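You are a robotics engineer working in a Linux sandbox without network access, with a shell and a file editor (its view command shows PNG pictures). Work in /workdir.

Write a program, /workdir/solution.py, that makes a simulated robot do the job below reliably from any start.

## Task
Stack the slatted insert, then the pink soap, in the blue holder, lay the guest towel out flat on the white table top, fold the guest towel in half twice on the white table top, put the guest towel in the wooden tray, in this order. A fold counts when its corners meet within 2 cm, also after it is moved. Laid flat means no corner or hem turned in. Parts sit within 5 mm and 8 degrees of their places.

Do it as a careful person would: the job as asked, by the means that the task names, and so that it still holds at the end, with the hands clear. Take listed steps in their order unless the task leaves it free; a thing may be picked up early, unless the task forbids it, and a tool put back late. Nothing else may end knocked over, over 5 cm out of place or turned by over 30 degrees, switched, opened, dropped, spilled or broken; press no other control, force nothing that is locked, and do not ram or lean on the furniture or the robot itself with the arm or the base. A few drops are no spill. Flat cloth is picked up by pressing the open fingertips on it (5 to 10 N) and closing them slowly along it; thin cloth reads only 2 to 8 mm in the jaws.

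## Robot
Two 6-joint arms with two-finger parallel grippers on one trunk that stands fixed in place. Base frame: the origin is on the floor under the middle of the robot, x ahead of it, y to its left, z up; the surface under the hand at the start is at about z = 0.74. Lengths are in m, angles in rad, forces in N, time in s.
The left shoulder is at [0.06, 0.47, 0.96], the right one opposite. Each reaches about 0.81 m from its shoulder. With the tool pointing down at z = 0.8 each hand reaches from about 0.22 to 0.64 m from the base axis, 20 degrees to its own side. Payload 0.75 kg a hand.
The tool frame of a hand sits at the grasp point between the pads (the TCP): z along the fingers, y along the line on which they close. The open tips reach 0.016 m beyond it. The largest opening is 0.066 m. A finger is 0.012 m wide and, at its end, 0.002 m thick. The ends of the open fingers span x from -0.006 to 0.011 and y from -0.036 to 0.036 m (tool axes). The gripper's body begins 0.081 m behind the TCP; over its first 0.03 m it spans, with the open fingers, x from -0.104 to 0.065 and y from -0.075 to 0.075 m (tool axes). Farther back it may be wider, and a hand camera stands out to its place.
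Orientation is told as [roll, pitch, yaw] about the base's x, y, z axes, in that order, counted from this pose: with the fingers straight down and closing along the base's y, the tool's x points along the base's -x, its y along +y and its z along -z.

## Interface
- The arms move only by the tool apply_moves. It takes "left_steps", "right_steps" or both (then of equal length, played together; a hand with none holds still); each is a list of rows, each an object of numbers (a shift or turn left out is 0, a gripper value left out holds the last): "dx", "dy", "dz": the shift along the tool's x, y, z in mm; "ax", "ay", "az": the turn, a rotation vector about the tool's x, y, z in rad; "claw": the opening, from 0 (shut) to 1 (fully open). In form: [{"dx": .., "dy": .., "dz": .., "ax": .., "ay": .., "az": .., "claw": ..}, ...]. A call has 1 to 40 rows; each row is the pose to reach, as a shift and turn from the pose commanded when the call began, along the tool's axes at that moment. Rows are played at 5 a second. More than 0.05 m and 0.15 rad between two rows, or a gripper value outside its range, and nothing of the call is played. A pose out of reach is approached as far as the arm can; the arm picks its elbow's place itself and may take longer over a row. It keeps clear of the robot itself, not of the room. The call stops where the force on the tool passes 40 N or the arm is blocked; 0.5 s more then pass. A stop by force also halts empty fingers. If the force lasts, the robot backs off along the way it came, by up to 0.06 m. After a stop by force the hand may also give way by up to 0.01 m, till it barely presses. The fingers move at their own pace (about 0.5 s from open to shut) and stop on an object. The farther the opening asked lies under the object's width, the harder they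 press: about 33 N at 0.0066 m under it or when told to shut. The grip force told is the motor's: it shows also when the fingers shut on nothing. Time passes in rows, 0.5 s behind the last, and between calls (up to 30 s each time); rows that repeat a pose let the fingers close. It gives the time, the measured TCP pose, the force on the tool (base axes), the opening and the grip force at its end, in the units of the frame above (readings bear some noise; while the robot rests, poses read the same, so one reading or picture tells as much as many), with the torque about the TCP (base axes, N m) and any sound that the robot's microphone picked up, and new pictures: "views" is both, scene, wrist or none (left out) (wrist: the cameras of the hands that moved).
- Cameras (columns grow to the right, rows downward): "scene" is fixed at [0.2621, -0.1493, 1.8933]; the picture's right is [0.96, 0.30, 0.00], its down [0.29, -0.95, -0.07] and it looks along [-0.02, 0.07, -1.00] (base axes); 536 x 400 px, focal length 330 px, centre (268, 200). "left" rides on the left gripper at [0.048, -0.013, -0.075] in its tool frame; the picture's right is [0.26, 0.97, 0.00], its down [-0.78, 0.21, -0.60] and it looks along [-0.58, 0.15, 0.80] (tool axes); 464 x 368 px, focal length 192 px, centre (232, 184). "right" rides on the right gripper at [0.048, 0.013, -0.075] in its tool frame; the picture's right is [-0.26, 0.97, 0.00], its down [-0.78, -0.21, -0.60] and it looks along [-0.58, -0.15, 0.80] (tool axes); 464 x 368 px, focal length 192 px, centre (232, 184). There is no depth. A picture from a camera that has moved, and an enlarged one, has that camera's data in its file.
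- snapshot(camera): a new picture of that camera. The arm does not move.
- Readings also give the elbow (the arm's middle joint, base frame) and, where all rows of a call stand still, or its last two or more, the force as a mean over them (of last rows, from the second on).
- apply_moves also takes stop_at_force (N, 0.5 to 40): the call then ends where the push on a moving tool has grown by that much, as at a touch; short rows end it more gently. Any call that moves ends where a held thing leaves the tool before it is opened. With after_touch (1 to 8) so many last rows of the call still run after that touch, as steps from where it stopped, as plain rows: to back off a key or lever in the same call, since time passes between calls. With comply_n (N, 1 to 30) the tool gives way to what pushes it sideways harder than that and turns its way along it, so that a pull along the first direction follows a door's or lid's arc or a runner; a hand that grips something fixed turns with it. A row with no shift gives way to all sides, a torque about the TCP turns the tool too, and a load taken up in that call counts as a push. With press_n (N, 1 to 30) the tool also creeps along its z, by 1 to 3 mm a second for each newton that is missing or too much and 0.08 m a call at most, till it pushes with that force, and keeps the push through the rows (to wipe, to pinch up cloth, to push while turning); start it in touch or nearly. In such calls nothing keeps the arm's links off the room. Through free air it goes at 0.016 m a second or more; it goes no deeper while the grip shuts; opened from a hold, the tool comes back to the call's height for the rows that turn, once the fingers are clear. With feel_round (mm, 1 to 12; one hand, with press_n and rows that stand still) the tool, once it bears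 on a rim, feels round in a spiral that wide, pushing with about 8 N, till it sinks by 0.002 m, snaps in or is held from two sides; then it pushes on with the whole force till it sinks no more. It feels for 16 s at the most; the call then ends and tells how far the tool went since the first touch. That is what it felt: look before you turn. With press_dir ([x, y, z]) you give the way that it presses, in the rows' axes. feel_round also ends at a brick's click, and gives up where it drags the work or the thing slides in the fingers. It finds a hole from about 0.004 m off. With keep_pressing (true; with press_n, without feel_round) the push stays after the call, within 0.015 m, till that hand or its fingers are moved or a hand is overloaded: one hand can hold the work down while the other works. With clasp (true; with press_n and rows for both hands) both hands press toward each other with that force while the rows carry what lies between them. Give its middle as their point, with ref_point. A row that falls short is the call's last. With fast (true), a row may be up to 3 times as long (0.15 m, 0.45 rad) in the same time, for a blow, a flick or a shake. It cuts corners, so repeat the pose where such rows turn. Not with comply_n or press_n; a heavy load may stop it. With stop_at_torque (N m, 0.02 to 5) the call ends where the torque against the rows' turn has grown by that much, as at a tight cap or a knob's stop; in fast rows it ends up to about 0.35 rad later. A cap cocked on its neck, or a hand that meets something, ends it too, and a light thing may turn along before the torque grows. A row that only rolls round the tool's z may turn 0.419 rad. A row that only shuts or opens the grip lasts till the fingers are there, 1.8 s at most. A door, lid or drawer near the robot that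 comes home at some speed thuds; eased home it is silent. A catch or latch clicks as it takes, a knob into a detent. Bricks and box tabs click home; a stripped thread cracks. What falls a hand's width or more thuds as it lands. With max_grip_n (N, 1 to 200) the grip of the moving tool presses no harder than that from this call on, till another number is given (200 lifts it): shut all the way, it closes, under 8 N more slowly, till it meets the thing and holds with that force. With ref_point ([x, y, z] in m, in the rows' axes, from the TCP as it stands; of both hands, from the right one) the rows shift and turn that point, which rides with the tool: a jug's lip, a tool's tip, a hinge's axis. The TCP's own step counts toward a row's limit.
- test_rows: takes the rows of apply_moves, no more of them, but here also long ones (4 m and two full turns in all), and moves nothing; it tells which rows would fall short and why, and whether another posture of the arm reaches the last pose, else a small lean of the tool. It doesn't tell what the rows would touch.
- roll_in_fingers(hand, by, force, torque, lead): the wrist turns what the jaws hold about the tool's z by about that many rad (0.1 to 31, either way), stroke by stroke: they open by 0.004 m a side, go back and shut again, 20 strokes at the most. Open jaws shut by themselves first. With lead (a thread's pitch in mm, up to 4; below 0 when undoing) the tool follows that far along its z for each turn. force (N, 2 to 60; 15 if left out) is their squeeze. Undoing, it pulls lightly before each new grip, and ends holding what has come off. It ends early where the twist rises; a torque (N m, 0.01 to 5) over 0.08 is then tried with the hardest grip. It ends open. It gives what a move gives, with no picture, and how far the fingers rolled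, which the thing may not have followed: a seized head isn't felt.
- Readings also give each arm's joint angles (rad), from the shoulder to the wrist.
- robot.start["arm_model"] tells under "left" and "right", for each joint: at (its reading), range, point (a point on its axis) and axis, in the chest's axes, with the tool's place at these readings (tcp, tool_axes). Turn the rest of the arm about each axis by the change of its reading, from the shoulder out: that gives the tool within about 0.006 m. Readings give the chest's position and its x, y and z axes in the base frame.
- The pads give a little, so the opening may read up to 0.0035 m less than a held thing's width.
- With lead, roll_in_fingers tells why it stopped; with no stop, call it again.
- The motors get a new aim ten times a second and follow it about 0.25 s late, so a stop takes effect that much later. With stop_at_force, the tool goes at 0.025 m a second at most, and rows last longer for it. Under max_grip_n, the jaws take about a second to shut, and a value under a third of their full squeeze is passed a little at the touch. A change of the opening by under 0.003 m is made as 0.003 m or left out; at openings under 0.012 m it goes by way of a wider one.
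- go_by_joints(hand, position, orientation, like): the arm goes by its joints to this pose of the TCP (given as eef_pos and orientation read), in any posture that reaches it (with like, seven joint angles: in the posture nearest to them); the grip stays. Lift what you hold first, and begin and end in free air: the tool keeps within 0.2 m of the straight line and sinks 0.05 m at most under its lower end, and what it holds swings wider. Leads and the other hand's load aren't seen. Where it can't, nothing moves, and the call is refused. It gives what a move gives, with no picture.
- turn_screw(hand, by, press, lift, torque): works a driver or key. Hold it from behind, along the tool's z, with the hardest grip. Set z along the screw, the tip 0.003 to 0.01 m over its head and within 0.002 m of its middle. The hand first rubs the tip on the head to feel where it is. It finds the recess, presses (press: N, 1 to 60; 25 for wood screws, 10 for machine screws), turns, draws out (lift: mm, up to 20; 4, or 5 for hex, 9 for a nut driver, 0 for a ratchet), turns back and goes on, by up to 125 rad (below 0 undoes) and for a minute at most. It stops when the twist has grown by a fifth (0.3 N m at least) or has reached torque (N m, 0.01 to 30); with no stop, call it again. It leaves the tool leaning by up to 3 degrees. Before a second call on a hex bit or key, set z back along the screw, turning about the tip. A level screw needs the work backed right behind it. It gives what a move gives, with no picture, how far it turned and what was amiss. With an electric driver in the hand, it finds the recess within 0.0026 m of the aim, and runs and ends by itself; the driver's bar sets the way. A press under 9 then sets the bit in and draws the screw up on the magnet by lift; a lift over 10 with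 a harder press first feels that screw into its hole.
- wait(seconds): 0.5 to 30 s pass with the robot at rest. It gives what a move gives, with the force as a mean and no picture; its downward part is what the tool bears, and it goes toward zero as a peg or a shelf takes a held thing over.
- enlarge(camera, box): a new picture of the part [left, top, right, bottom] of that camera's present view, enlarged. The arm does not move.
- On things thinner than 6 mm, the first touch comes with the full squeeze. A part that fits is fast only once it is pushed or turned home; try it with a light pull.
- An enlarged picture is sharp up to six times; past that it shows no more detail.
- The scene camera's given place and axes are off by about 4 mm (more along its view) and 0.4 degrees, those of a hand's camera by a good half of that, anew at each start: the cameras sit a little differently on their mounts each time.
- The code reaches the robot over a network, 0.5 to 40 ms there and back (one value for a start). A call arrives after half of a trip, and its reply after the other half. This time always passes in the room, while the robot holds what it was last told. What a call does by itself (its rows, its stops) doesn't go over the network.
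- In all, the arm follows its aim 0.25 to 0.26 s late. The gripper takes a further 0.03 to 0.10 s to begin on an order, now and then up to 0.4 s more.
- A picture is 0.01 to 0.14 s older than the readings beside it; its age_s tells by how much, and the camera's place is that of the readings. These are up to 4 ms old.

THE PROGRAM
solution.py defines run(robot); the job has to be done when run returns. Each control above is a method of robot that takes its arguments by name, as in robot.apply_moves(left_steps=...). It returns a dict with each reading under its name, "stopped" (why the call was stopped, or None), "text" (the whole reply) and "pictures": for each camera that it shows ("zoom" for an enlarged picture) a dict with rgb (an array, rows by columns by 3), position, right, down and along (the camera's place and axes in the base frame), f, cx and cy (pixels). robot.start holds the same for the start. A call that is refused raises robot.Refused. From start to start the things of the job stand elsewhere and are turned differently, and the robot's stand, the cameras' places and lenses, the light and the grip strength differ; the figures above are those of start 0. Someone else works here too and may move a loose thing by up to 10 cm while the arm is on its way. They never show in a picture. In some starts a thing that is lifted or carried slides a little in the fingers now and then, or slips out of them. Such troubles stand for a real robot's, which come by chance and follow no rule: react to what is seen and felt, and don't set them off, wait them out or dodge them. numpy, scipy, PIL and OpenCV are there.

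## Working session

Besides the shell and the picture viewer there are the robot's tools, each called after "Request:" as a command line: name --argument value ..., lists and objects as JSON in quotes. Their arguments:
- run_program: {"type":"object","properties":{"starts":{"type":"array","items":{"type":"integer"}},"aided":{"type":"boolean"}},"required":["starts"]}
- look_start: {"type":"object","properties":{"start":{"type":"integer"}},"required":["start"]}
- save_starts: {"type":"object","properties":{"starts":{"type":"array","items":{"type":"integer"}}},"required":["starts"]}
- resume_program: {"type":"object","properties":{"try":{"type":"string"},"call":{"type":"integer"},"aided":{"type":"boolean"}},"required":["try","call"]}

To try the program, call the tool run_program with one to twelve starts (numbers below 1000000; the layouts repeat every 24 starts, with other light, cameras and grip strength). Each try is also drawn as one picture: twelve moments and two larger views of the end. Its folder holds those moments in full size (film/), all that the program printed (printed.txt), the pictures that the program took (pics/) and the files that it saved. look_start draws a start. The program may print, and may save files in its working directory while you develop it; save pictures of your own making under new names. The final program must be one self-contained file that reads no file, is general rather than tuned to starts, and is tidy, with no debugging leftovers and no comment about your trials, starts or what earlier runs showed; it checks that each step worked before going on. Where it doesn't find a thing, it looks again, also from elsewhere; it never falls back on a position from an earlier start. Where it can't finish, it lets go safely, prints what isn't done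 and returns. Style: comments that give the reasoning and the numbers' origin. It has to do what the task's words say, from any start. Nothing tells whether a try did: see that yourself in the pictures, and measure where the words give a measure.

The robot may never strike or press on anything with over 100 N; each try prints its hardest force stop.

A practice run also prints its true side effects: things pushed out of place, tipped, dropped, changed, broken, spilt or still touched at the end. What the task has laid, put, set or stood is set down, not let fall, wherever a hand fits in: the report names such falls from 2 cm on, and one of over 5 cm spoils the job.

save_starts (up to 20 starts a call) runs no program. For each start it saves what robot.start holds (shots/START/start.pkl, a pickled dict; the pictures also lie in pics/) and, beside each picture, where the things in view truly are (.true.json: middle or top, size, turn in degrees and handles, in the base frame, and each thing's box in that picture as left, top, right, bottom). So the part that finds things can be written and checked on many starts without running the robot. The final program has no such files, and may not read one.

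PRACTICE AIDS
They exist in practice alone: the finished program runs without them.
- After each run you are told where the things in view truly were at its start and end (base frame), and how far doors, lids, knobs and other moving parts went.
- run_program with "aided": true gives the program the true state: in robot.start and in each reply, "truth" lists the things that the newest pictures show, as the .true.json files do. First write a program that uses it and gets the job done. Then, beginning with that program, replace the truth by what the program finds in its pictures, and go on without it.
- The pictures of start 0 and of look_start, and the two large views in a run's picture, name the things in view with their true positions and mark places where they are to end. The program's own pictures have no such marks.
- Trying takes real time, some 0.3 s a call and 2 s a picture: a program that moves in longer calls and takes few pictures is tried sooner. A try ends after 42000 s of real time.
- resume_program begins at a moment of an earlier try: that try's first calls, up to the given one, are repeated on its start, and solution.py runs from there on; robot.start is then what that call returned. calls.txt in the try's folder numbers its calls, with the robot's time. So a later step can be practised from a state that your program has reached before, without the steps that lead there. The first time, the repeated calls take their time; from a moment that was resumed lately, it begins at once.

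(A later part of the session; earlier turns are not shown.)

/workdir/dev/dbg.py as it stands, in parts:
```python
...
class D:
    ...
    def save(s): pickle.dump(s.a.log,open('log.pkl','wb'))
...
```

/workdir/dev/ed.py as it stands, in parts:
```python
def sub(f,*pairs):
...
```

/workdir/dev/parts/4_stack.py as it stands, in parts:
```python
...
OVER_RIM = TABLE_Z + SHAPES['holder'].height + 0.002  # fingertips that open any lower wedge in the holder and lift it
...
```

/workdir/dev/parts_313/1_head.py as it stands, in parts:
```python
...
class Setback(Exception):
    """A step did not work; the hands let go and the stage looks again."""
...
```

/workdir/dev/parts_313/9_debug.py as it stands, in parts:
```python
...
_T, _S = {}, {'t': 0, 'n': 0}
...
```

```bash
cd /workdir; ls runs/319_start327 | head; head -c 5000 runs/319_start327/log.txt; cat dev/parts/4_stack.py
```

```text
calls.txt
film
film.png
log.txt
pics
pics.pkl
printed.txt
solution.py
state.pkl
7/7 survey scene t [503, -207, 223] 0.99 e[6, -3, 13]
7/7 zone 0.147 0.255 0.67
11/7 survey scene h [586, 301, 185] 0.90 e[2, -2, 10] i [503, 537, 1262] 0.97 e[1, -3, 5] s [570, 60, -679] 0.95 e[4, -2, 2]
11/7 carry holder [0.586 0.301 0.185] [0.62  0.46  0.545]
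13/12   sees holder [-5, 0, -41] 0.87
13/12   tie l True [3, -1, -5, 53, 4, 12] rest [0, 0] 86
21/21   gap 0.004 z 8 [-1.4, 0.7, 0.1]
28/30   down [0, 0, 0, 8, 4, -2] 0.005 [1.2, 0.0, 3.6]
36/39 survey scene h [618, 459, 558] 0.90 e[1, -1, 17] i [503, 537, 1262] 0.97 e[1, -3, 5] s [570, 60, -679] 0.95 e[4, -2, 2]
36/39 carry insert [0.503 0.537 1.262] [0.618 0.459 0.558]
38/45   sees holder [1, 0, 2] 0.93
38/45   tie l True [-1, 0, -1, -1, 1, -2] rest [0, 0] 93
40/48   sees insert [2, 2, 1] 1.0
40/48   tie l True [-2, -1, -2, -2, -2, 1] rest [0, 0] 101
43/53   gap 0.049 z 5 [0.2, 0.5, 3.0]
46/56   bare 0.0
53/62   held [-1, -2, -1] 0.73
58/66   down [4, 0, 8, -3, 18, 1] 0.049 [-0.2, -0.4, 1.4]
65/74 survey scene h [617, 459, 551] 0.72 e[0, -2, 10] i [623, 462, 551] 1.00 e[1, -1, 10] s [570, 60, -680] 0.95 e[4, -2, 1]
65/74 carry insert [0.623 0.462 0.551] [0.617 0.459 0.551]
67/80   sees insert [-1, -1, 8] 0.95
67/80   tie l True [1, 1, -3, -4, 5, 4] rest [0, 1] 93
76/91   gap 0.0 z 11 [8.0, -0.3, -1.3]
76/91 SETBACK the jaws did not close on the insert
83/99 survey scene h [617, 459, 551] 0.72 e[0, -2, 10] i [623, 462, 552] 1.00 e[1, -1, 11] s [570, 60, -678] 0.95 e[4, -2, 3]
83/99 carry insert [0.623 0.462 0.552] [0.617 0.459 0.551]
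85/104   sees insert [0, 0, 3] 0.95
85/104   tie l True [0, 0, -1, -2, 7, 2] rest [0, 1] 95
90/112   gap 0.0 z 13 [-1.2, -0.9, -0.9]
90/112 SETBACK the jaws did not close on the insert
97/121 survey scene h [617, 459, 551] 0.72 e[0, -2, 10] i [623, 462, 552] 1.00 e[1, -1, 11] s [570, 60, -679] 0.95 e[4, -2, 1]
97/121 carry insert [0.623 0.462 0.552] [0.617 0.459 0.551]
99/126   sees insert [0, 0, 3] 0.94
99/126   tie l True [-1, 0, 0, -2, 5, 1] rest [0, 1] 94
105/135   gap 0.0 z 8 [-1.7, -0.7, -0.1]
105/135 SETBACK the jaws did not close on the insert
112/143 survey scene h [617, 459, 552] 0.72 e[0, -2, 11] i [623, 462, 550] 1.00 e[1, -1, 9] s [570, 60, -679] 0.95 e[4, -2, 2]
112/143 carry insert [0.623 0.462 0.55 ] [0.617 0.459 0.552]
114/149   sees insert [0, 0, 1] 0.89
114/149   tie l True [0, 0, 0, -1, 3, 2] rest [0, 0] 89
122/159   gap 0.0 z 13 [6.5, 0.8, -1.1]
122/159 SETBACK the jaws did not close on the insert
129/167 survey scene h [617, 459, 551] 0.72 e[0, -2, 10] i [623, 462, 551] 1.00 e[1, -1, 10] s [570, 60, -679] 0.95 e[4, -2, 2]
129/167 carry insert [0.623 0.462 0.551] [0.617 0.459 0.551]
131/173   sees insert [0, 0, -1] 0.87
131/173   tie l True [0, 0, 0, 0, 4, 0] rest [0, 1] 87
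137/182   gap 0.0 z 8 [-4.4, -0.7, 1.0]
137/182 SETBACK the jaws did not close on the insert
144/190 survey scene h [617, 459, 552] 0.72 e[0, -2, 11] i [623, 462, 552] 1.00 e[1, -1, 11] s [570, 60, -680] 0.95 e[4, -2, 1]
144/190 carry insert [0.623 0.462 0.552] [0.617 0.459 0.552]
146/195   sees insert [0, 0, 0] 0.89
146/195   tie l True [0, 0, 0, 0, 4, 1] rest [0, 0] 89
152/204   gap 0.0 z 6 [0.6, 0.4, 0.0]
152/204 SETBACK the jaws did not close on the insert
159/212 survey scene h [617, 459, 552] 0.72 e[0, -2, 11] i [623, 462, 552] 1.00 e[1, -1, 11] s [570, 60, -679] 0.95 e[4, -2, 2]
159/212 carry insert [0.623 0.462 0.552] [0.617 0.459 0.552]
161/218   sees insert [0, 0, -1] 0.81
161/218   tie l True [0, 0, 0, 0, 1, 0] rest [0, 1] 81
167/226   gap 0.0 z 6 [0.7, 0.1, 1.2]
167/226 SETBACK the jaws did not close on the insert
174/234 survey scene h [617, 459, 550] 0.72 e[0, -2, 9] i [623, 462, 550] 1.00 e[1, -1, 9] s [570, 60, -679] 0.95 e[4, -2, 1]
174/234 carry insert [0.623 0.462 0.55 ] [0.617 0.459 0.55 ]
176/240   sees insert [0, 0, 3] 0.83
176/240   tie l True [0, 0, 0, -3, 3, 3] rest [0, 0] 82
184/250   gap 0.0 z 11 [3.8, 1.3, -2.1]
184/250 SETBACK the jaws did not close on the insert
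191/258 survey scene h [617, 459, 552] 0.72 e[0, -2, 10] i [623, 462, 550] 1.00 e[1, -1, 9] s [570, 60, -680] 0.95 e[4, -2, 1]
191/258 carry insert [0.623 0.462 0.55 ] [0.617 0.459 0.552]
193/263   sees insert [0, 0, 1] 0.79
193/263   tie l True [0, 0, 0, -1, 1, 0] rest [0, 1] 79
200/272   gap 0.0 z 14 [5.8, 0.9, -1.6]
200/272 SETBACK the jaws did not close on the insert
207/281 survey scene h [617, 459, 551] 0.71 e[0, -2, 10] i [623, 462, 552] 1.00 e[1, -1, 11] s [570, 60, -679] 0.95 e[4, -2, 2]
207/281 carry insert [0.623 0.462 0.552] [0.617 0.459 0.551]
209/286   sees insert [0, 0, -6] 0.79
209/286   tie l True [0, 0, 0, 3, 1, -2] rest [0, 0] 79
217/296   gap 0.0 z 10 [4.0, -0.4, -2.2]
217/296 SETBACK the jaws did not close on the insert
224/304 survey scene h [617, 459, 551] 0.72 e[0, -2, 10] i [623, 462, 551] 1.00 e[1, -1, 10] s [570, 60, -679] 0.95 e[4, -2, 1]
224/304 carry insert [0.623 0.462 0.551] [0.617 0.459 0.551]
226/311   sees insert [0, 0, 1] 0.8
226/311   tie l True [0, 0, 0, -1, 0, 0] rest [0, 0] 80
232/319   gap 0.0 z 7 [4.# ------------------------------------------------------------------ holder, insert and soap

OVER_RIM = TABLE_Z + SHAPES['holder'].height + 0.002  # fingertips that open any lower wedge in the holder and lift it


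def mismatch(a, b):
    """Distance and angle between two spots of things that look the same when turned end for end."""
    return dist(a, b), abs(wrap(a[2] - b[2], np.pi))


def grasp_pose(thing, spot, floor):
    """Upright, closing across the short side. The holder is as wide as the open jaws, so it is taken by its wall."""
    wall = 0.031 if thing == 'holder' else 0.0
    z = floor + (0.006 if thing == 'soap' else 0.008)
    return pose(spot[:2] + across(spot[2]) * wall, z if floor == TABLE_Z else max(z, OVER_RIM), spot[2])


def astray(shift, turn):
    """The cost of a holder that stands so far from home: 1 for about half of the 5 cm or 30 degrees allowed."""
    return (shift / 0.025) ** 2 + (wrap(turn, np.pi) / 0.2) ** 2


def plan_push(holder, home, left_edge, spare=0.0):
    """The best straight push towards home: its cost, and the hand's first and last pose. The open fingers cage the
    trailing corner, one on each of its sides; that guides the slippery holder as long as both of them push."""
    offsets, share = np.linspace(-0.04, 0.04, 9), np.array([0, 1])
    dx, dy, turn, lean = (g.reshape(-1, 1) for g in np.meshgrid(offsets, offsets, np.linspace(-0.4, 0.4, 9), [0.3, 0.5, 0.7]))
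    shift = np.array([home[0] + dx - holder[0], home[1] + dy - holder[1]])
    way, length = np.arctan2(shift[1], shift[0]), np.hypot(*shift)
    slants = wrap(way - holder[2], np.pi) - turn * share  # of the way against the holder's length
    side = np.sign(slants[:, :1])
    margins = np.clip(np.minimum(side * slants, np.pi / 2 - side * slants), 1e-3, None)  # till one finger pushes alone
    # With the fingers so turned and 27 mm behind the holder's middle, their joint force runs through that middle.
    yaws, leans = way - slants + side * 1.05 - 0.16 * slants, 0.3 + (lean - 0.3) * share  # leaning, they stay off the soap
    fingers = holder[:2, None, None] + shift * share - along(yaws) * 0.027
    wrists = fingers - along(yaws) * ((WRIST_TO_TCP + TIP) * np.sin(leans) + 0.02 * (1 - share))
    wall = left_edge + 0.075  # the wall is 14 cm beyond the table, and the wrist 5 cm thick
    barred = (np.hypot(*wrists - SHOULDER[LEFT][:2, None, None]) > STRETCH + 0.012 - spare) | (wrists[1] > wall - spare)
    costs = astray(np.hypot(dx, dy), holder[2] + turn - home[2]) + lean + 0.2 * length / margins ** 2
    costs = np.where(barred | (abs(turn) > 2 * length), np.inf, costs).mean(1)
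    k = np.argmin(costs)
    unwound = yaws[k] - yaws[k, 0] + easy_yaw(LEFT, holder, yaws[k, 0])
    return costs[k], *(pose(xy, TABLE_Z + 0.008, yaw, along(yaw) * by) for xy, yaw, by in zip(fingers[:, k].T, unwound, leans[k]))


class Stack:
    """Builds the stack with the left hand, which must stand upright to seat a part. Where the holder is too far
    for that, or in the towel's way, it is borrowed: set down elsewhere while empty, and pushed home afterwards."""

    def __init__(self, arms, eyes, towel):
        self.arms, self.eyes, self.towel = arms, eyes, towel
        self.home, self.borrowed = None, False  # where the holder stood when a hand first touched it
        self.nook = None  # where the holder was last put or seen, if the scene camera does not show that place
        self.grid = eyes.grid[::2, ::2].reshape(-1, 2)

    def look(self, *parts):
        """The spots of the holder and of those parts. From high up a hand's camera errs by centimetres, so a
        holder that the scene camera does not show is looked at from close above, along with what is in it."""
        near = {} if self.nook is None else self.eyes.look_down(self.nook)
        if 'holder' not in near or self.eyes.in_view(near['holder']):
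            near = {}
        spots = {**self.eyes.find([name for name in ('holder', *parts) if name not in near]), **near}
        self.keep_track(spots['holder'])
        return spots if near or self.nook is None else {**spots, **self.eyes.look_down(self.nook)}

    def keep_track(self, holder):
        self.towel.stack, self.nook = holder, None if self.eyes.in_view(holder) else holder

    @staticmethod
    def beyond(xy):
        """How far a place lies outside the reach of the upright left hand, with 15 mm to spare for its bias."""
        return np.linalg.norm(xy[..., :2] - SHOULDER[LEFT][:2], axis=-1) - (STRETCH - 0.015)

    def crowding(self, thing, spot, starts, ends):
        """By how much a thing would come too near to others on each of some straight ways."""
        radius = np.hypot(*SHAPES[thing][:2]) / 2
        clutter = self.eyes.clutter()
        clutter = clutter[np.linalg.norm(clutter - spot[:2], axis=1) > radius + 0.02]  # its top is seen displaced
        return np.array([max(radius + 0.015 - off_segment(clutter, a, b).min(), 0) for a, b in zip(starts, ends)])

    def free_spot(self, thing, spot, clear_of):
        """The nearest free place in reach and clear of another spot; for a thing that must slide there, the way must be free too."""
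        places = self.grid[(self.beyond(self.grid) < -0.015) & (np.linalg.norm(self.grid - clear_of[:2], axis=1) > 0.12)]
        cost = np.linalg.norm(places - spot[:2], axis=1) + 20 * self.crowding(thing, spot, places, places)
        if self.beyond(spot) > 0.01:
            cost += 5 * self.crowding(thing, spot, [spot[:2]] * len(places), places)
        return np.r_[places[np.argmin(cost)], spot[2]]

    def berth(self, holder):
        """The spot to stack at: in reach, free, out of the towel's way, and so turned that one push takes the holder home."""
        places = self.grid[(self.beyond(self.grid) < 0) & (self.grid[:, 1] < self.eyes.left_edge - 0.07)]
        spots = [np.r_[p, self.home[2] + turn] for p in places[places[:, 0] > 0.54] for turn in np.linspace(-0.36, 0.36, 5)]
        spots = np.array([s for s in spots if not self.towel.needs(s)])
        costs = [plan_push(s, self.home, self.eyes.left_edge, spare=0.015)[0] + 5 * dist(s, self.home) for s in spots]
        return spots[np.argmin(costs + 50 * self.crowding('holder', holder, spots[:, :2], spots[:, :2]))]

    def must_move(self, holder, empty):
        """Whether the holder is out of reach, in the towel's way, or was slid to where no good push takes it home."""
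        if self.beyond(holder) > 0.01 or self.towel.needs(holder, slack=0.01):
            return True
        if not (self.borrowed and empty) or plan_push(holder, self.home, self.eyes.left_edge)[0] < 2:
            return False
        offset, angle = mismatch(holder, self.berth(holder))
        return offset > 0.03 or angle > 0.15

    def slide(self, thing, spot, goal, floor=TABLE_Z):
        """Draws a thing over the table with two fingertips on its top, which a leaning hand can do from afar."""
        arms, hand = self.arms, min(HANDS, key=lambda h: max(dist(SHOULDER[h], spot), dist(SHOULDER[h], goal)))
        yaw, top = azimuth(hand, spot), SEAT['insert'] if thing == 'holder' else floor + SHAPES[thing].height
        start, end = (within_reach(hand, pose(s, top, yaw, along(yaw) * 0.2)) for s in (spot, goal))
        log('slide', thing, hand, start, end)  #D
        self.eyes.hover(hand, start, thing, spot, floor)
        self.borrowed |= thing == 'holder' or floor == SEAT['insert']
        arms.move({hand: [shifted(start, dz=0.035), shifted(start, dz=0.012)]}, step=0.006, gap=0.025)
        arms.bear([hand], 2.0)
        end = shifted(end, *(arms.where(hand) - start)[:3])
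        arms.move({hand: end}, step=0.008, force=2.0)
        for _ in range(3):  # the soft arm trails by a centimetre for each newton of drag
            arms.move({hand: shifted(arms.aim[hand], *(end - arms.where(hand))[:2])}, force=2.0)
            log('  trail', mm(end - arms.where(hand))[:2])  #D
        arms.move({hand: [end, shifted(end, dz=0.03)]}, step=0.01)

    def carry(self, thing, spots, goal, seat=None):
        """Lifts a thing just clear of the others, so that a slip is no fall, and sets it down at a spot or in its seat."""
        arms, spot = self.arms, spots[thing].copy()
        floor = floor_under(thing, spot, spots)
        spot[2] = azimuth(LEFT, spot) + np.pi / 2 + wrap(spot[2] - azimuth(LEFT, spot) - np.pi / 2, np.pi)  # near wall
        turn = wrap(goal[2] - spot[2], np.pi)
        grasp, place = grasp_pose(thing, spot, floor), grasp_pose(thing, np.r_[goal[:2], spot[2] + turn], TABLE_Z)
        grasp[3] = easy_yaw(LEFT, (spot + goal) / 2, spot[2] + turn / 2, np.pi) - turn / 2
        place[3] = grasp[3] + turn
        log('carry', thing, spot, goal)  #D
        from_afar = seat and dist(spot, goal) > 0.04
        if from_afar:  # what is held will hide most of the holder, so the hand is tied to it while still empty
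            self.eyes.hover(LEFT, place, 'holder', goal)
        bias_at_holder = arms.bias[LEFT]
        self.eyes.hover(LEFT, grasp, thing, spot, floor)
        self.borrowed |= thing == 'holder'
        arms.move({LEFT: shifted(grasp, dz=0.028)}, step=0.01, gap=0.025 if thing == 'holder' else OPEN)
        arms.settle(LEFT)
        arms.move({LEFT: grasp}, step=0.005)
        arms.settle(LEFT)
        if arms.where(LEFT)[2] > grasp[2] + 0.0015:  # fingertips that press on something would stick to it
            arms.move({LEFT: at_height(grasp, arms.where(LEFT)[2])})
        arms.jaws([LEFT], 0.0)
        width, taken_at = arms.gap(LEFT), arms.where(LEFT)[2]
        log('  gap', width, 'z', mm(taken_at - floor), arms.reply['left_contact_force'])  #D
        if abs(width - (0.005 if thing == 'holder' else SHAPES[thing].width)) > 0.004:
            raise Setback(f'the jaws did not close on the {thing}')
        place[2] = taken_at - floor + (seat or TABLE_Z)
        heap = self.eyes.whole['scene'].sample(self.eyes.whole['scene'].mask('towel'), np.linspace(spot[:2], goal[:2]))
        height = taken_at - floor + TABLE_Z + (0.09 if np.nansum(heap) > 2 else 0.05 if thing == 'holder' else 0.04)
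        arms.move({LEFT: at_height(grasp, height)}, step=0.01)
        if from_afar:
            arms.bias[LEFT] = bias_at_holder
            aside = across(place[3]) * np.copysign(0.085, across(place[3]) @ (SHOULDER[LEFT][:2] - goal[:2]))
            arms.move({LEFT: at_height(shifted(place, *aside + along(place[3]) * 0.015), height)}, step=0.02)
            footprint = goal[:2] + 0.8 * (shell('holder', goal, 0)[:, :2] - goal[:2])
            log('  bare', self.eyes.view(LEFT).bare(footprint).mean())  #D
            if self.eyes.view(LEFT).bare(footprint).mean() > 0.15:
                raise Setback('the holder is not where it was')
        arms.move({LEFT: at_height(place, height)}, step=0.02)
        arms.move({LEFT: shifted(place, dz=0.014)}, step=0.005)
        arms.settle(LEFT)
        if seat:  # the part may have slid in the fingers
            hand = arms.where(LEFT)
            held, score = self.eyes.view(LEFT).fit(thing, hand[[0, 1, 3]], seat + hand[2] - place[2])
            log('  held', held is not None and mm(np.r_[held[:2] - hand[:2], wrap(held[2] - hand[3], np.pi)]), round(score, 2))  #D
            if score > 0.55 and dist(held, hand) < 0.025:
                place = shifted(place, *hand[:2] - held[:2])
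                arms.move({LEFT: shifted(place, dz=0.012)}, step=0.005)
                arms.settle(LEFT)
        arms.move({LEFT: at_height(place, max(place[2], OVER_RIM if seat else 0))}, step=0.004)
        log('  down', mm(arms.where(LEFT) - place), arms.gap(LEFT), arms.reply['left_contact_force'])  #D
        arms.jaws([LEFT], width + 0.014)
        for _ in range(3):
            if arms.gap(LEFT) < width + 0.011:  # the tips have met the holder's walls after all: let go a little higher
                log('  WEDGED', arms.gap(LEFT))  #D
                arms.jaws([LEFT], 0.0)
                arms.move({LEFT: shifted(arms.aim[LEFT], dz=0.003)})
                arms.jaws([LEFT], width + 0.014)
        arms.move({LEFT: shifted(arms.aim[LEFT], dz=0.04)}, step=0.008)

    def seat(self, part, play=0.003):
        """Takes the next step towards seating a part. True once it is seen to sit."""
        spots = self.look(part)
        holder = spots['holder']
        offset, angle = mismatch(spots[part], holder)
        if offset < play and angle < play * 30:  # the task's 5 mm and 8 degrees, less what a picture may be off
            return True
        under = spots.get('insert', holder) if part == 'soap' else holder  # the insert has some play in the holder
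        aim = holder + np.r_[np.clip(under[:2] - holder[:2], -0.003, 0.003) / 2, 0]
        if offset < 0.006:  # a near miss tends to repeat itself
            aim[:2] += (aim - spots[part])[:2] / 2
        thing, goal, site = part, aim, holder
        if offset > 0.04 and self.must_move(holder, empty=part == 'insert'):
            self.home = self.home if self.borrowed else holder
            site = self.berth(holder)
            thing, goal = 'holder', site
            for other in {part, 'soap'} & set(spots):
                if dist(spots[other], site) < 0.095:
                    thing, goal = other, self.free_spot(other, spots[other], site)
        if thing == 'holder':
            self.keep_track(goal)
        if thing == 'holder' and part == 'soap':  # the insert in it leaves no room for a finger, but takes it along
            self.slide('insert', under, goal, SEAT['insert'])
        elif self.beyond(spots[thing]) < (0.02 if offset < 0.04 else 0.01):
            self.carry(thing, spots, goal, SEAT[part] if goal is aim else None)
        elif part == 'soap' and offset < 0.04:  # it slides on the insert more easily than the holder does on the table
            self.slide(part, spots[part], aim, SEAT[part])
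        else:
            self.slide(thing, spots[thing], self.free_spot(thing, spots[thing], site))
        return False

    def bring_home(self):
        """Pushes a borrowed holder back. True once it is seen well inside the 5 cm and 30 degrees that are allowed."""
        if not self.borrowed:
            return True
        arms, spots = self.arms, self.look()
        holder = spots['holder']
        offset, angle = mismatch(holder, self.home)
        cost, start, end = plan_push(holder, self.home, self.eyes.left_edge)
        if max(offset / 0.05, angle / np.radians(30)) < (0.8 if cost < astray(offset, angle) - 0.5 else 0.94):
            return True
        if cost > astray(offset, angle) + 1:
            raise Setback('no push would bring the holder nearer to where it stood')
        log('push', holder, self.home, cost, start, end)  #D

        def behind(p, back, up):
            return shifted(p, *along(p[3]) * -back, up)

        top = next(thing for thing in ('soap', 'insert', 'holder') if thing in spots and dist(spots[thing], holder) < 0.04)
        self.eyes.hover(LEFT, pose(holder, 0, start[3]), top, spots[top], SEAT.get(top, TABLE_Z), height=0.085)
        arms.move({LEFT: [behind(start, 0.05, 0.08), behind(start, 0.033, 0.017)]}, step=0.015)
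        arms.settle(LEFT)
        arms.move({LEFT: [behind(start, 0.023, 0), start, end, behind(end, 0.023, 0), behind(end, 0.043, 0.05)]}, step=0.006)
        return False
```

```bash
cd /workdir; tail -c 3500 runs/319_start327/log.txt; grep -n "SHAPES\b.*=\|SEAT *=" -A4 dev/parts/*.py | head -30; for r in runs/31[5-9]_start*; do grep -h -A4 "carry insert" $r/log.txt | grep "gap" | awk -v r=$r '{printf "%s/%s ", $3,$5} END {print r}'; done
```

```text
 insert
369/524 survey scene h [620, 456, 547] 0.72 e[0, -1, 6] i [627, 457, 544] 0.99 e[1, -1, 3] s [570, 60, -679] 0.95 e[4, -2, 2]
369/524 carry insert [0.627 0.457 0.544] [0.62  0.456 0.547]
371/530   sees insert [0, 0, -3] 0.8
371/530   tie l True [0, 0, 0, 2, -2, -2] rest [0, 0] 80
380/540   gap 0.0 z 9 [7.9, -0.5, -2.4]
380/540 SETBACK the jaws did not close on the insert
387/549 survey scene h [620, 456, 546] 0.72 e[0, -1, 5] i [627, 457, 543] 0.99 e[1, -1, 2] s [570, 60, -678] 0.95 e[4, -2, 2]
387/549 carry insert [0.627 0.457 0.543] [0.62  0.456 0.546]
389/555   sees insert [0, 0, 6] 0.8
389/555   tie l True [0, 0, 1, -3, -2, 0] rest [0, 1] 80
395/563   gap 0.0 z 7 [3.7, 0.3, -0.4]
395/563 SETBACK the jaws did not close on the insert
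402/571 survey scene h [621, 455, 546] 0.72 e[1, -1, 5] i [627, 457, 529] 1.00 e[1, -1, 6] s [570, 60, -679] 0.95 e[4, -2, 2]
402/571 carry insert [0.627 0.457 0.529] [0.621 0.455 0.546]
404/577   sees insert [0, 0, -1] 0.86
404/577   tie l True [0, 0, -1, 0, -1, 0] rest [0, 0] 86
410/585   gap 0.0 z 9 [-0.4, 0.0, 0.5]
410/585 SETBACK the jaws did not close on the insert
417/594 survey scene h [621, 455, 547] 0.72 e[1, -1, 6] i [627, 457, 530] 1.00 e[1, -1, 7] s [570, 60, -680] 0.95 e[4, -2, 1]
417/594 carry insert [0.627 0.457 0.53 ] [0.621 0.455 0.547]
419/599   sees insert [0, 0, -1] 0.81
419/599   tie l True [0, 0, -1, 1, 0, 0] rest [0, 0] 81
422/605   gap 0.0 z 6 [-5.3, 0.3, 1.2]
422/605 SETBACK the jaws did not close on the insert
429/613 survey scene h [621, 455, 546] 0.72 e[1, -1, 5] i [628, 456, 542] 1.00 e[1, -1, 18] s [570, 60, -681] 0.95 e[4, -2, 0]
429/613 carry insert [0.628 0.456 0.542] [0.621 0.455 0.546]
431/619   sees insert [0, 0, -1] 0.83
431/619   tie l True [0, 0, 0, 1, 0, 1] rest [0, 0] 83
439/629   gap 0.0 z 11 [-5.3, 0.2, 0.8]
439/629 SETBACK the jaws did not close on the insert
446/638 survey scene h [621, 455, 546] 0.72 e[1, -1, 5] i [628, 456, 542] 1.00 e[1, -1, 18] s [570, 60, -679] 0.95 e[4, -2, 1]
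446/638 carry insert [0.628 0.456 0.542] [0.621 0.455 0.546]
448/644   sees insert [0, 0, -4] 0.81
448/644   tie l True [0, 0, 1, 2, -1, -2] rest [0, 0] 81
453/651   gap 0.0 z 7 [1.3, 0.0, 1.3]
453/651 SETBACK the jaws did not close on the insert
460/660 survey scene h [621, 455, 546] 0.72 e[1, -1, 5] i [628, 456, 541] 1.00 e[1, -1, 18] s [570, 60, -680] 0.95 e[4, -2, 1]
460/660 carry insert [0.628 0.456 0.541] [0.621 0.455 0.546]
462/665   sees insert [0, 0, 1] 0.84
462/665   tie l True [0, 0, -1, 0, -1, -2] rest [0, 1] 85
468/674   gap 0.0 z 10 [-3.1, -0.1, 1.4]
468/674 SETBACK the jaws did not close on the insert
475/682 survey scene h [621, 455, 546] 0.72 e[1, -1, 5] i [628, 456, 540] 1.00 e[1, -1, 16] s [570, 60, -679] 0.95 e[4, -2, 2]
475/682 carry insert [0.628 0.456 0.54 ] [0.621 0.455 0.546]
477/688   sees insert [0, 0, -2] 0.87
477/688   tie l True [0, 0, 0, 1, 1, 0] rest [0, 0] 87
483/696   gap 0.0 z 10 [2.5, -1.1, -0.4]
483/696 SETBACK the jaws did not close on the insert
490/704 survey scene h [621, 455, 547] 0.72 e[1, -1, 5] i [628, 456, 540] 1.00 e[1, -1, 16] s [570, 60, -680] 0.95 e[4, -2, 1]
490/704 push [0.621 0.455 0.547] [0.586 0.301 0.185] 0.493 [ 0.624  0.482  0.748 -1.673 -0.031 -0.298] [ 0.598  0.326  0.748 -2.021 -0.131 -0.27 ]
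492/710   sees insert [3, 6, -13] 0.7
492/710   tie l True [-3, -4, 1, 5, -5, -16] rest [0, 0] 70
503/732 survey scene h [590, 326, 234] 0.88 e[2, -2, 7] i [592, 324, 238] 1.00 e[1, -1, 11] s [570, 60, -680] 0.95 e[4, -2, 1]
dev/parts/3_vision.py:8:SHAPES = {'holder': Shape(0.092, 0.066, 0.016, 0.015, [(0, 0.003, 0.003), (0.012, 0, 0), (0.016, 0.0015, 0.0015)], (0.20, 0.23)),
dev/parts/3_vision.py-9-          'insert': Shape(0.074, 0.050, 0.017, 0.001, [(0, 0.010, 0.001), (0.011, 0, 0), (0.017, 0, 0)], (-0.19, -0.26)),
dev/parts/3_vision.py-10-          'soap': Shape(0.070, 0.045, 0.026, 0.007, [(0, 0.004, 0.004), (0.005, 0, 0), (0.021, 0, 0), (0.026, 0.004, 0.004)], (-0.25, 0.06)),
dev/parts/3_vision.py-11-          'tray': Shape(0.325, 0.190, 0.022, 0.014, [(0, 0.003, 0.003), (0.022, 0, 0)], (-0.21, -0.13))}
dev/parts/3_vision.py-12-SMALL = 'holder', 'insert', 'soap'
--
dev/parts/3_vision.py:15:SEAT = {'insert': TABLE_Z + 0.006, 'soap': TABLE_Z + 0.023}  # the holder's floor, and the top of the insert on it
dev/parts/3_vision.py-16-TOWEL_LENGTH, TOWEL_WIDTH = 0.397, 0.275
dev/parts/3_vision.py-17-LAYER = 0.005  # each layer of the towel lies this much higher than the one under it
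dev/parts/3_vision.py-18-
dev/parts/3_vision.py-19-
--
dev/parts/3_vision.py:119:            if len(contour) > 15 and thing in ('towel', max(SHAPES, key=lambda name: unit(SHAPES[name].tint) @ tint)):
dev/parts/3_vision.py-120-                found.append(contour[:, 0].astype(float))
dev/parts/3_vision.py-121-        return found
dev/parts/3_vision.py-122-
dev/parts/3_vision.py-123-    def own(self, pixels, covers=()):
runs/319_start201
0.0/12 0.049/9 0.049/9 runs/319_start215
runs/319_start218
0.049/11 runs/319_start220
runs/319_start222
0.049/4 runs/319_start224
runs/319_start227
0.049/10 runs/319_start24
0.0/11 0.0/13 0.0/8 0.0/13 0.0/8 0.0/6 0.0/6 0.0/11 0.0/14 0.0/10 0.0/7 0.0/6 0.0/8 0.0/15 0.0/8 0.0/6 0.0/13 0.0/6 0.0/11 0.0/7 0.0/9 0.0/7 0.0/9 0.0/6 0.0/11 0.0/7 0.0/10 0.0/10 runs/319_start327
0.049/7 0.049/9 runs/319_start341
0.049/14 runs/319_start353
0.049/10 0.049/11 runs/319_start370
```

```bash
cd /workdir; ls runs/319_start327/pics | head -40; sed -n 60,92p runs/319_start327/calls.txt | cut -c1-200; cat dev/parts/6_main.py
```

```text
000_left.json
000_left.png
000_right.json
000_right.png
000_scene.json
000_scene.png
006_scene.json
006_scene.png
007_scene.json
007_scene.png
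008_zoom.json
008_zoom.png
009_scene.json
009_scene.png
010_zoom.json
010_zoom.png
011_zoom.json
011_zoom.png
012_zoom.json
012_zoom.png
015_left.json
015_left.png
039_scene.json
039_scene.png
040_zoom.json
040_zoom.png
041_zoom.json
041_zoom.png
042_zoom.json
042_zoom.png
045_left.json
045_left.png
047_left.json
047_left.png
055_left.json
055_left.png
056_left.json
056_left.png
063_left.json
063_left.png
60 68.4 s apply_moves
61 73.7 s apply_moves
62 74.5 s go_by_joints
63 74.5 s snapshot
64 74.5 s enlarge
65 74.7 s enlarge
66 80.1 s apply_moves
67 80.1 s snapshot
68 81.3 s apply_moves
69 82.1 s apply_moves
70 82.8 s apply_moves
71 83.5 s apply_moves
72 85.3 s apply_moves
73 86.0 s apply_moves
74 86.8 s apply_moves
75 87.5 s apply_moves
76 90.6 s apply_moves
77 91.6 s apply_moves
78 97.1 s apply_moves
79 97.9 s go_by_joints
80 98.6 s go_by_joints
81 98.6 s snapshot
82 98.7 s enlarge
83 98.8 s enlarge
84 104.5 s apply_moves
85 104.5 s snapshot
86 105.8 s apply_moves
87 107.7 s apply_moves
88 108.5 s apply_moves
89 109.2 s apply_moves
90 112.5 s apply_moves
91 113.5 s apply_moves
92 119.2 s apply_moves
# ------------------------------------------------------------------ the job

def persist(arms, step, tries):
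    """Repeats a step till it sees its work done."""
    for _ in range(tries):
        try:
            if step():
                return True
        except (Setback, arms.robot.Refused) as setback:
            log('SETBACK', setback)  #D
            arms.let_go()
    return False


def work(arms):
    """Does the stages in their order, and gives the names of those that are not done."""
    eyes = Eyes(arms)
    towel = Towel(arms, eyes)
    stack = Stack(arms, eyes, towel)
    _S.update(arms=arms, objs=[eyes, towel, stack])  #D

    def fold_and_stow():
        persist(arms, towel.sight_tray, 3)  # a help to the right hand, but no part of the job
        return persist(arms, towel.step, 130)  # from heap to tray it is about ten steps, and folds that miss are done again

    stages = [('the insert in the holder', lambda: persist(arms, lambda: stack.seat('insert'), 30)),
              ('the soap on the insert', lambda: persist(arms, lambda: stack.seat('soap'), 30)),
              ('the towel laid out, folded twice and in the tray', fold_and_stow)]
    undone = [name for name, _ in dropwhile(lambda stage: stage[1](), stages)]
    report()  #D
    if not undone and not persist(arms, lambda: stack.seat('soap', 0.004) and stack.bring_home(), 15):  # the push may shift it
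        undone.append('the soap still in its place')
    report()  #D
    return undone if persist(arms, stack.bring_home, 4) else undone + ['the holder back where it stood']


def run(robot):
    robot = spy(robot)  #D
    arms = Arms(robot)
    try:
        undone = work(arms)
    except (Setback, robot.Refused) as setback:
        undone = [f'the job ({setback})']
    arms.let_go()
    print('Not done: ' + '; '.join(undone) if undone else 'Done.')
```

```bash
cd /workdir; python3 - <<'E'
from PIL import Image
import glob
d='runs/319_start327/pics/'
fs=sorted(glob.glob(d+'*.png'))
fs=[f for f in fs if 63<=int(f.split('/')[-1][:3])<=115]
print([f.split('/')[-1] for f in fs])
fs=[f for f in fs if 'scene' not in f][:12]
W=Image.new('RGB',(464*4,368*3))
for k,f in enumerate(fs):
    im=Image.open(f).convert('RGB'); im.thumbnail((464,368)); W.paste(im,(464*(k%4),368*(k//4)))
W.save('m1.png')
E
grep -n -B12 -A40 "125/.*SETBACK" runs/319_start215/log.txt | cut -c1-170 | head -50; sed -n '/def jaws/,/def let_go/p' dev/parts/2_motion.py | head -70
```

```text
['063_left.png', '075_scene.png', '076_zoom.png', '077_zoom.png', '080_left.png', '097_scene.png', '098_zoom.png', '099_zoom.png', '102_left.png', '114_scene.png', '115_zoom.png']
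29-85/112   sees insert [2, 4, -11] 1.0
30-85/112   tie l True [-2, -3, -1, 8, 5, -12] rest [0, 0] 101
31-93/120   gap 0.049 z 9 [0.8, -0.8, 0.3]
32-96/124   bare 0.0
33-100/127   held [-3, -1, 6] 0.8
34-105/131   down [2, 0, 4, -2, 7, -2] 0.049 [-1.7, -0.4, 1.8]
35-111/137 survey left h [582, 365, 425] 0.64 e[2, 8, -12] i [586, 368, 428] 0.54 e[1, 9, -8]
36-115/142 survey scene s [600, -76, -631] 0.97 e[1, 5, 15]
37-115/142 carry insert [0.586 0.368 0.428] [0.581 0.364 0.425]
38-117/147   sees insert [-1, -1, 12] 0.83
39-117/147   tie l True [2, 1, -2, -7, 4, -1] rest [0, 0] 83
40-125/157   gap 0.0 z 12 [-4.1, 1.2, 0.8]
41:125/157 SETBACK the jaws did not close on the insert
42-133/169 survey left h [584, 366, 417] 0.50 e[3, 10, -19] i [590, 365, 417] 0.66 e[3, 9, -20]
43-137/174 survey scene s [600, -76, -631] 0.97 e[1, 5, 15]
44-137/174 carry insert [0.59  0.365 0.417] [0.581 0.366 0.417]
45-139/178   sees insert [-2, 0, 19] 0.9
46-139/178   tie l True [2, 1, 0, -10, 2, 0] rest [0, 0] 90
47-145/185   gap 0.049 z 9 [0.9, -0.2, 8.2]
48-149/189   held [-1, -1, 7] 0.74
49-154/193   down [3, 0, 4, -3, 11, -2] 0.049 [-1.6, 0.0, 0.8]
50-160/198 survey left h [586, 366, 399] 0.65 e[5, 9, -19] i [588, 368, 415] 0.55 e[5, 9, -21]
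51-164/203 survey scene s [600, -76, -630] 0.97 e[1, 5, 15]
52-164/203 carry insert [0.588 0.368 0.415] [0.585 0.364 0.399]
53-166/208   sees insert [-2, 1, 18] 0.8
54-166/208   tie l True [2, -1, 0, -11, 2, 1] rest [0, 0] 79
55-175/217   gap 0.049 z 9 [4.8, -1.2, -0.7]
56-182/222   held [3, 1, -8] 0.86
57-187/227   down [-1, 0, 1, 0, 1, 0] 0.049 [-0.4, -0.2, 1.1]
58-193/232 survey left h [587, 366, 391] 0.49 e[7, 8, -45] i [588, 365, 369] 0.57 e[7, 8, -50]
59-197/237 survey scene s [600, -76, -631] 0.97 e[1, 5, 15]
60-201/241 survey left h [587, 366, 392] 0.49 e[7, 8, -44] i [588, 365, 371] 0.62 e[7, 8, -48]
61-205/246 survey scene s [600, -76, -631] 0.97 e[1, 5, 15]
62-205/246 slide soap right [ 0.6   -0.076  0.766  0.63   0.313  0.229] [0.44  0.08  0.766 0.63  0.275 0.282]
63-207/251   sees soap [-1, -5, -16] 0.98
64-207/251   tie r True [1, 5, 1, 16, 2, 8] rest [0, 1] 96
65-210/255   bear 2.0 [771] [8.1]
66-213/262   trail [-1, 1]
67-214/263   trail [0, -1]
68-215/264   trail [-1, -2]
69-220/269 survey left h [587, 365, 392] 0.50 e[7, 7, -44] i [588, 364, 373] 0.64 e[7, 7, -46]
70-225/276 survey scene s [451, 70, -653] 0.95 e[0, 3, 10]
71-225/276 carry soap [ 0.451  0.07  -0.653] [0.588 0.365 0.392]
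72-227/281   sees holder [-2, 3, 15] 0.74
73-227/281   tie l True [2, -2, 2, -6, 1, -6] rest [0, 0] 74
74-229/284   sees soap [8, -3, -31] 0.91
75-229/284   tie l True [-8, 4, 1, 13, -10, -16] rest [0, 1] 95
76-238/294   gap 0.045 z 4 [4.4, -5.8, 0.3]
77-241/300   bare 0.0
78-246/303   held [-3, 0, -7] 1.03
    def jaws(self, hands, gap):
        self.reply = self.robot.apply_moves(max_grip_n=GRIP, **{h + '_steps': [{'claw': gap / OPEN}] for h in hands})
        self.holding = self.holding - set(hands) if gap else self.holding | set(hands)

    def park(self, hands=HANDS, place=(0.07, 0.23)):
        """Lifts the hands clear and takes them over the robot's own platform, where they hide nothing. They
        go round the shoulder 0.3 m out, as any nearer the elbow swings out backwards, where a wall may be.
        The last call names the pose outright: that sets the reckoned command right, and unflips a wrist."""
        goals = {h: pose([place[0], place[1] * SIDE[h]], 0.97, -1.2 * SIDE[h]) for h in hands}
        paths = {}
        for h, p in goals.items():
            if dist(self.aim[h], p) > 0.001:
                half = at_height((self.aim[h] + p) / 2, p[2])
                half = shifted(half, *along(azimuth(h, half)) * max(0.3 - dist(half, SHOULDER[h]), 0))
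                paths[h] = [at_height(self.aim[h], max(self.aim[h][2], 0.87)), half, p]
        try:
            self.move(paths)
        except Setback:  # a flipped wrist runs into its stop on the way
            if any(self.where(h)[2] < 0.85 for h in paths):
                raise
        for h in paths:
            q, self.aim[h] = self.joints(h, goals[h]), goals[h]
            tcp, axes = self.command[h] = forward(h, q + sag(q) + self.lag[h])
            posture = np.insert(q * [-SIDE[h], 1, 1, -SIDE[h], 1, -SIDE[h]], 2, 0)
            before = self.where(h)  #D
            self.reply = self.robot.go_by_joints(hand=h, position=tcp.tolist(), like=posture.tolist(),
                                                 orientation=Rot.from_matrix(axes @ DOWN).as_euler('xyz').tolist())
            if np.linalg.norm((self.where(h) - before)[:3]) > .004: log('  reanchor', h, mm(self.where(h) - before))  #D

    def let_go(self):
```

View /workdir/m1.png

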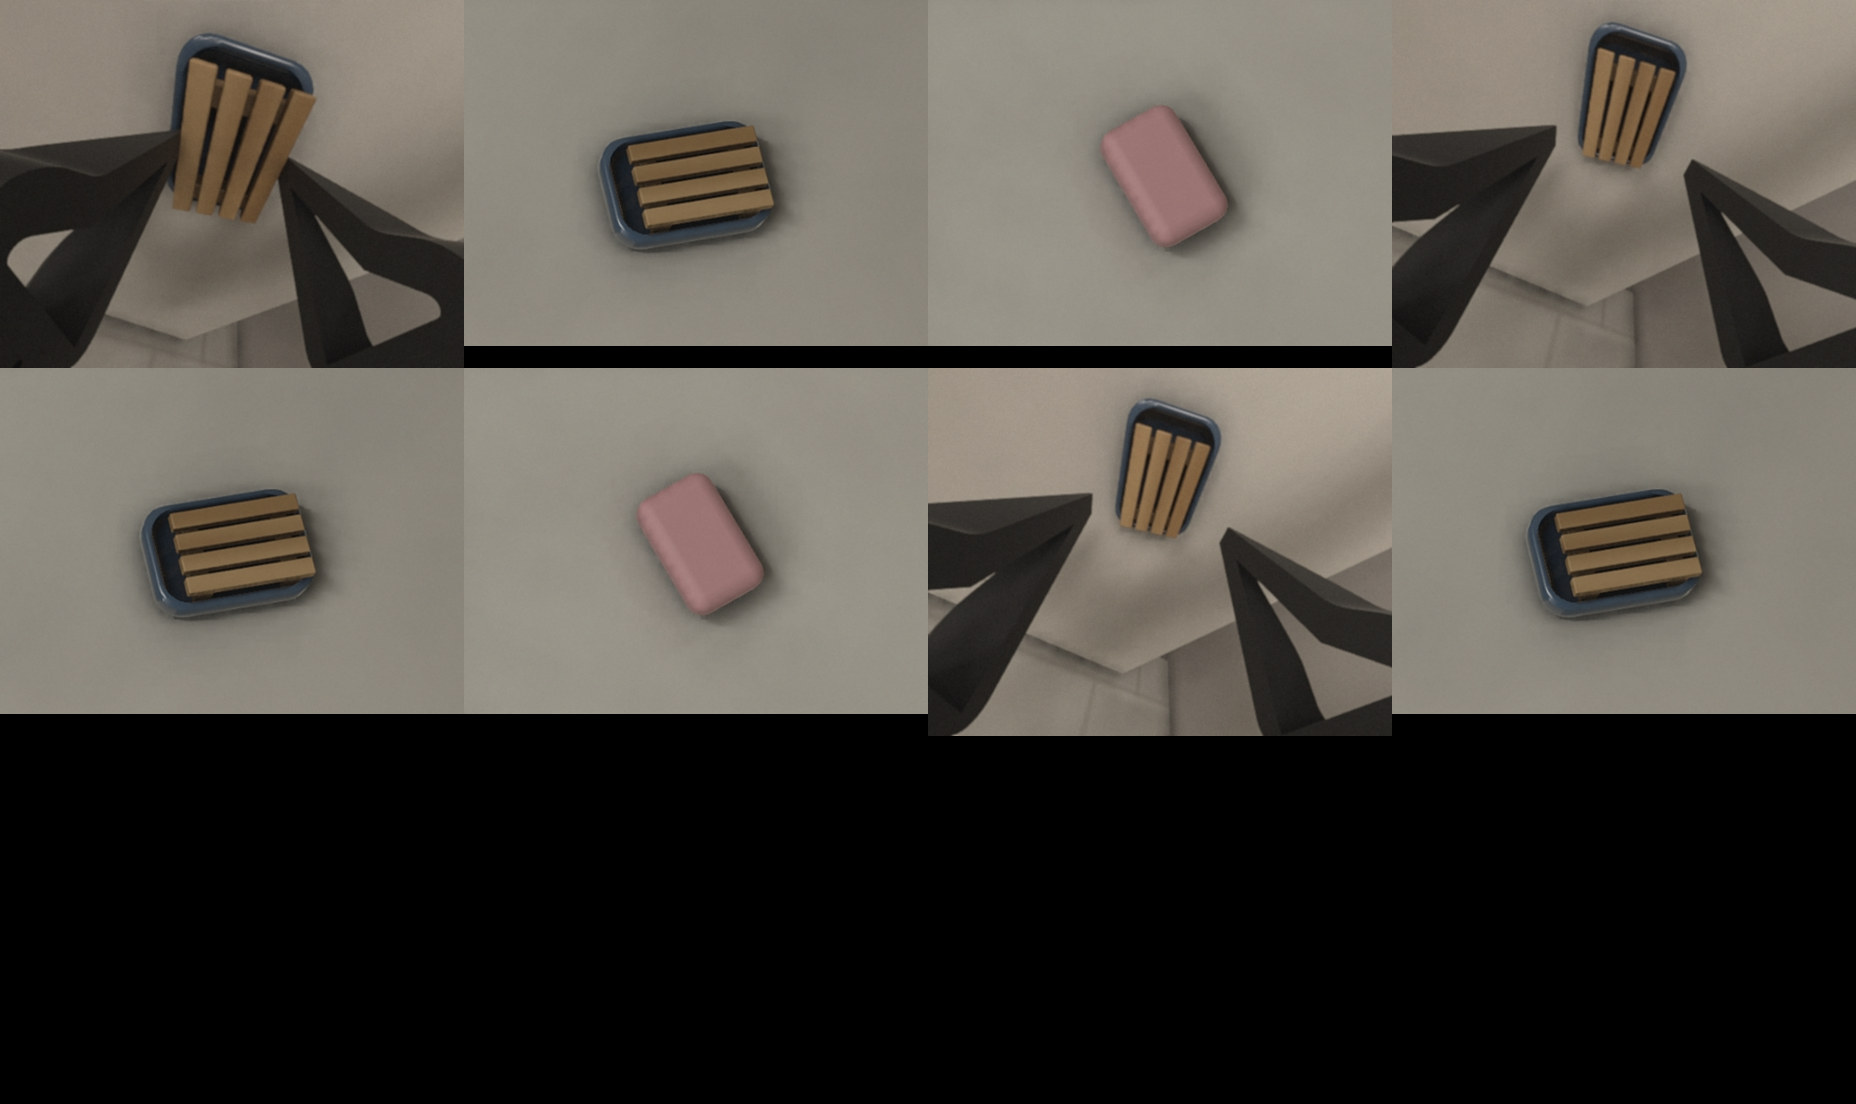

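```bash
cd /workdir/dev; cat parts/1_head.py | head -40; python3 - <<'E'
from ed import sub
sub(4, """        self.grid = eyes.grid[::2, ::2].reshape(-1, 2)
""", """        self.misses = Counter()  # of grasps, by the thing and what it stood on
        self.grid = eyes.grid[::2, ::2].reshape(-1, 2)
""",
"""        place[3] = grasp[3] + turn
""", """        place[3] = grasp[3] + turn
        deeper = 0.003 * (self.misses[thing, floor] % 6)  # a picture tells the hand's height worst, so each new try goes lower
        grasp[2] -= deeper
""",
"""            raise Setback(f'the jaws did not close on the {thing}')
""", """            self.misses[thing, floor] += 1
            raise Setback(f'the jaws did not close on the {thing}')
""",
"max(place[2], OVER_RIM if seat else 0)", "max(place[2], OVER_RIM - deeper if seat else 0)")
E
grep -n "import" parts/*.py; cat x32.py; ls x*.py | tail -5; grep -n "def report" -A25 parts/9_debug.py | head -40
```

```text
"""Stack insert and soap in the holder, spread the towel, fold it twice and put it in the tray.

The scene camera's picture is the map; before every touch a hand camera ties the hand to it.
Each stage is a loop of look, act, look again, so a miss, a slip or a moved thing is met by
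going on from what is then seen.

A pose is [x, y, z, yaw, lean x, lean y]: the point between the fingertips, the heading of the
gripper's front (the side opposite its camera) and the way in which the fingers lean.
A spot is [x, y, yaw]: the middle of a thing and the heading of its long side.
"""
from collections import namedtuple
from contextlib import suppress
from copy import copy
from itertools import combinations, dropwhile, product

import cv2
import numpy as np
from scipy.ndimage import map_coordinates
from scipy.optimize import least_squares
from scipy.spatial import cKDTree
from scipy.spatial.transform import Rotation as Rot

TABLE_Z = 0.74


class Setback(Exception):
    """A step did not work; the hands let go and the stage looks again."""


# ------------------------------------------------------------------ plane geometry

def unit(v):
    v = np.asarray(v, float)
    return v / max(np.linalg.norm(v), 1e-9)


def heading(v):
    return float(np.arctan2(v[1], v[0]))


parts/1_head.py:11:from collections import namedtuple
parts/1_head.py:12:from contextlib import suppress
parts/1_head.py:13:from copy import copy
parts/1_head.py:14:from itertools import combinations, dropwhile, product
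parts/1_head.py:16:import cv2
parts/1_head.py:17:import numpy as np
parts/1_head.py:18:from scipy.ndimage import map_coordinates
parts/1_head.py:19:from scipy.optimize import least_squares
parts/1_head.py:20:from scipy.spatial import cKDTree
parts/1_head.py:21:from scipy.spatial.transform import Rotation as Rot
parts/9_debug.py:1:import pickle as _pk
parts/9_debug.py:45:    import os
parts/9_debug.py:60:    import re
import os, time as _time
class Cap(BaseException): pass
_run, _log, _tray = run, log, Towel.spread_in_tray
def log(*a):
    _log(*a)
    if _time.time() - _S['t0'] > 2900: raise Cap
def run(robot):
    _S.update(t0=_time.time())
    Towel.spread_in_tray = lambda s, c: _tray(s, c) + (_time.time() - _S['t0'] < 1300 and _S['objs'][2].nook is None)
    try: _run(robot)
    except Cap: print('cap')
x6.py
x7.py
x8.py
x9.py
x_go.py
25:def report():
26-    if true('holder') is not None:
27-        print('t%.0f' % _S['t'], *['%s %s z%.3f' % (n, mm(mismatch(true(n), true('holder'))), _T[_N[n]]['centre'][2]) for n in ('insert', 'soap') if true(n) is not None])
28-def check_cloth(c):
29-    t = _T.get('guest towel')
30-    if c: log('cloth', area(c.outline) / TOWEL_LENGTH / TOWEL_WIDTH, mm(bounding_box(c.outline)[0]), mm(bounding_box(c.outline)[1:]), *([] if t is None else ['TRUE', t.get('lies_open'), mm(t['own_corners'])]))
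31-def revive(robot, run=None, call=None):
32-    robot = spy(robot); arms = Arms(robot); p = Arms.park; Arms.park = lambda *a, **k: None
33-    eyes = Eyes(arms); Arms.park = p; towel = Towel.__new__(Towel); towel.arms, towel.eyes = arms, eyes; stack = Stack(arms, eyes, towel)
34-    if run:
35-        with open(f'/workdir/runs/{run}/state.pkl', 'rb') as f:
36-            while True:
37-                n, a, objs = _pk.load(f)
38-                if n in (call - 1, call): break
39-        vars(arms).update(a)
40-        for x, o in zip((eyes, towel, stack), objs): vars(x).update(o)
41-        _S['n'] += call
42-    _S.update(arms=arms, objs=[eyes, towel, stack]); return arms, eyes, towel, stack
43-def corners(): return np.array(_T['guest towel']['own_corners']) if 'guest towel' in _T else np.zeros(1)
44-def variant(V):
45-    import os
46-    f = '/workdir/dev/counter'; n = int(open(f).read()) if os.path.exists(f) else 0
47-    open(f, 'w').write(str(n + 1)); return V[n % len(V)]
48-def rel(tag=''):
49-    c = corners()
50-    if c.ndim < 2 or tag == 0 or (tag == 1 and np.ptp(c[:, 0]) > .2): return
```

```bash
cd /workdir; sed -i 's/^from collections import namedtuple/from collections import Counter, namedtuple/' dev/parts/1_head.py; cat > dev/x33.py <<'E'
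import time as _time
class Cap(BaseException): pass
_run, _log = run, log
def log(*a):
    _log(*a)
    if _time.time() - _S['t0'] > 200 or (a and a[0] in ('carry','slide') and a[1] == 'soap'): raise Cap
def run(robot):
    _S.update(t0=_time.time())
    try: _run(robot)
    except Cap: print('cap')
E
python3 dev/build.py dev/x33.py
```

```text
1688 lines
```

Request:
run_program --starts '[327]' --aided true

```text
start 327: the program ran to its end; ended at 80 s after 72 calls; force stops 0; side effects: none; picture: runs/320_start327/film.png
truly, at the start (base frame, m): soap holder middle [0.584, 0.303, 0.748], turned 10.0 degrees; slatted insert middle [0.502, 0.54, 0.748], turned -108.0 degrees; guest soap middle [0.566, 0.062, 0.753], turned 141.0 degrees; guest towel middle [0.363, 0.311, 0.761], its own corners [[0.356, 0.411, 0.743], [0.321, 0.282, 0.743], [0.313, 0.253, 0.793], [0.448, 0.411, 0.743]], 26% lying open; white table top top [0.57, 0.03, 0.74], turned -90.0 degrees; towel tray top [0.497, -0.204, 0.746], turned -78.0 degrees; wooden tray middle [0.497, -0.204, 0.751], turned -78.0 degrees
truly, at the end (base frame, m): soap holder middle [0.618, 0.463, 0.748], turned 31.0 degrees; slatted insert middle [0.621, 0.464, 0.754], turned -150.0 degrees; guest soap middle [0.566, 0.062, 0.753], turned 141.0 degrees; guest towel middle [0.363, 0.311, 0.761], its own corners [[0.356, 0.411, 0.743], [0.321, 0.282, 0.743], [0.313, 0.253, 0.793], [0.448, 0.411, 0.743]], 26% lying open; white table top top [0.57, 0.03, 0.74], turned -90.0 degrees; towel tray top [0.497, -0.204, 0.746], turned -78.0 degrees
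cap
```

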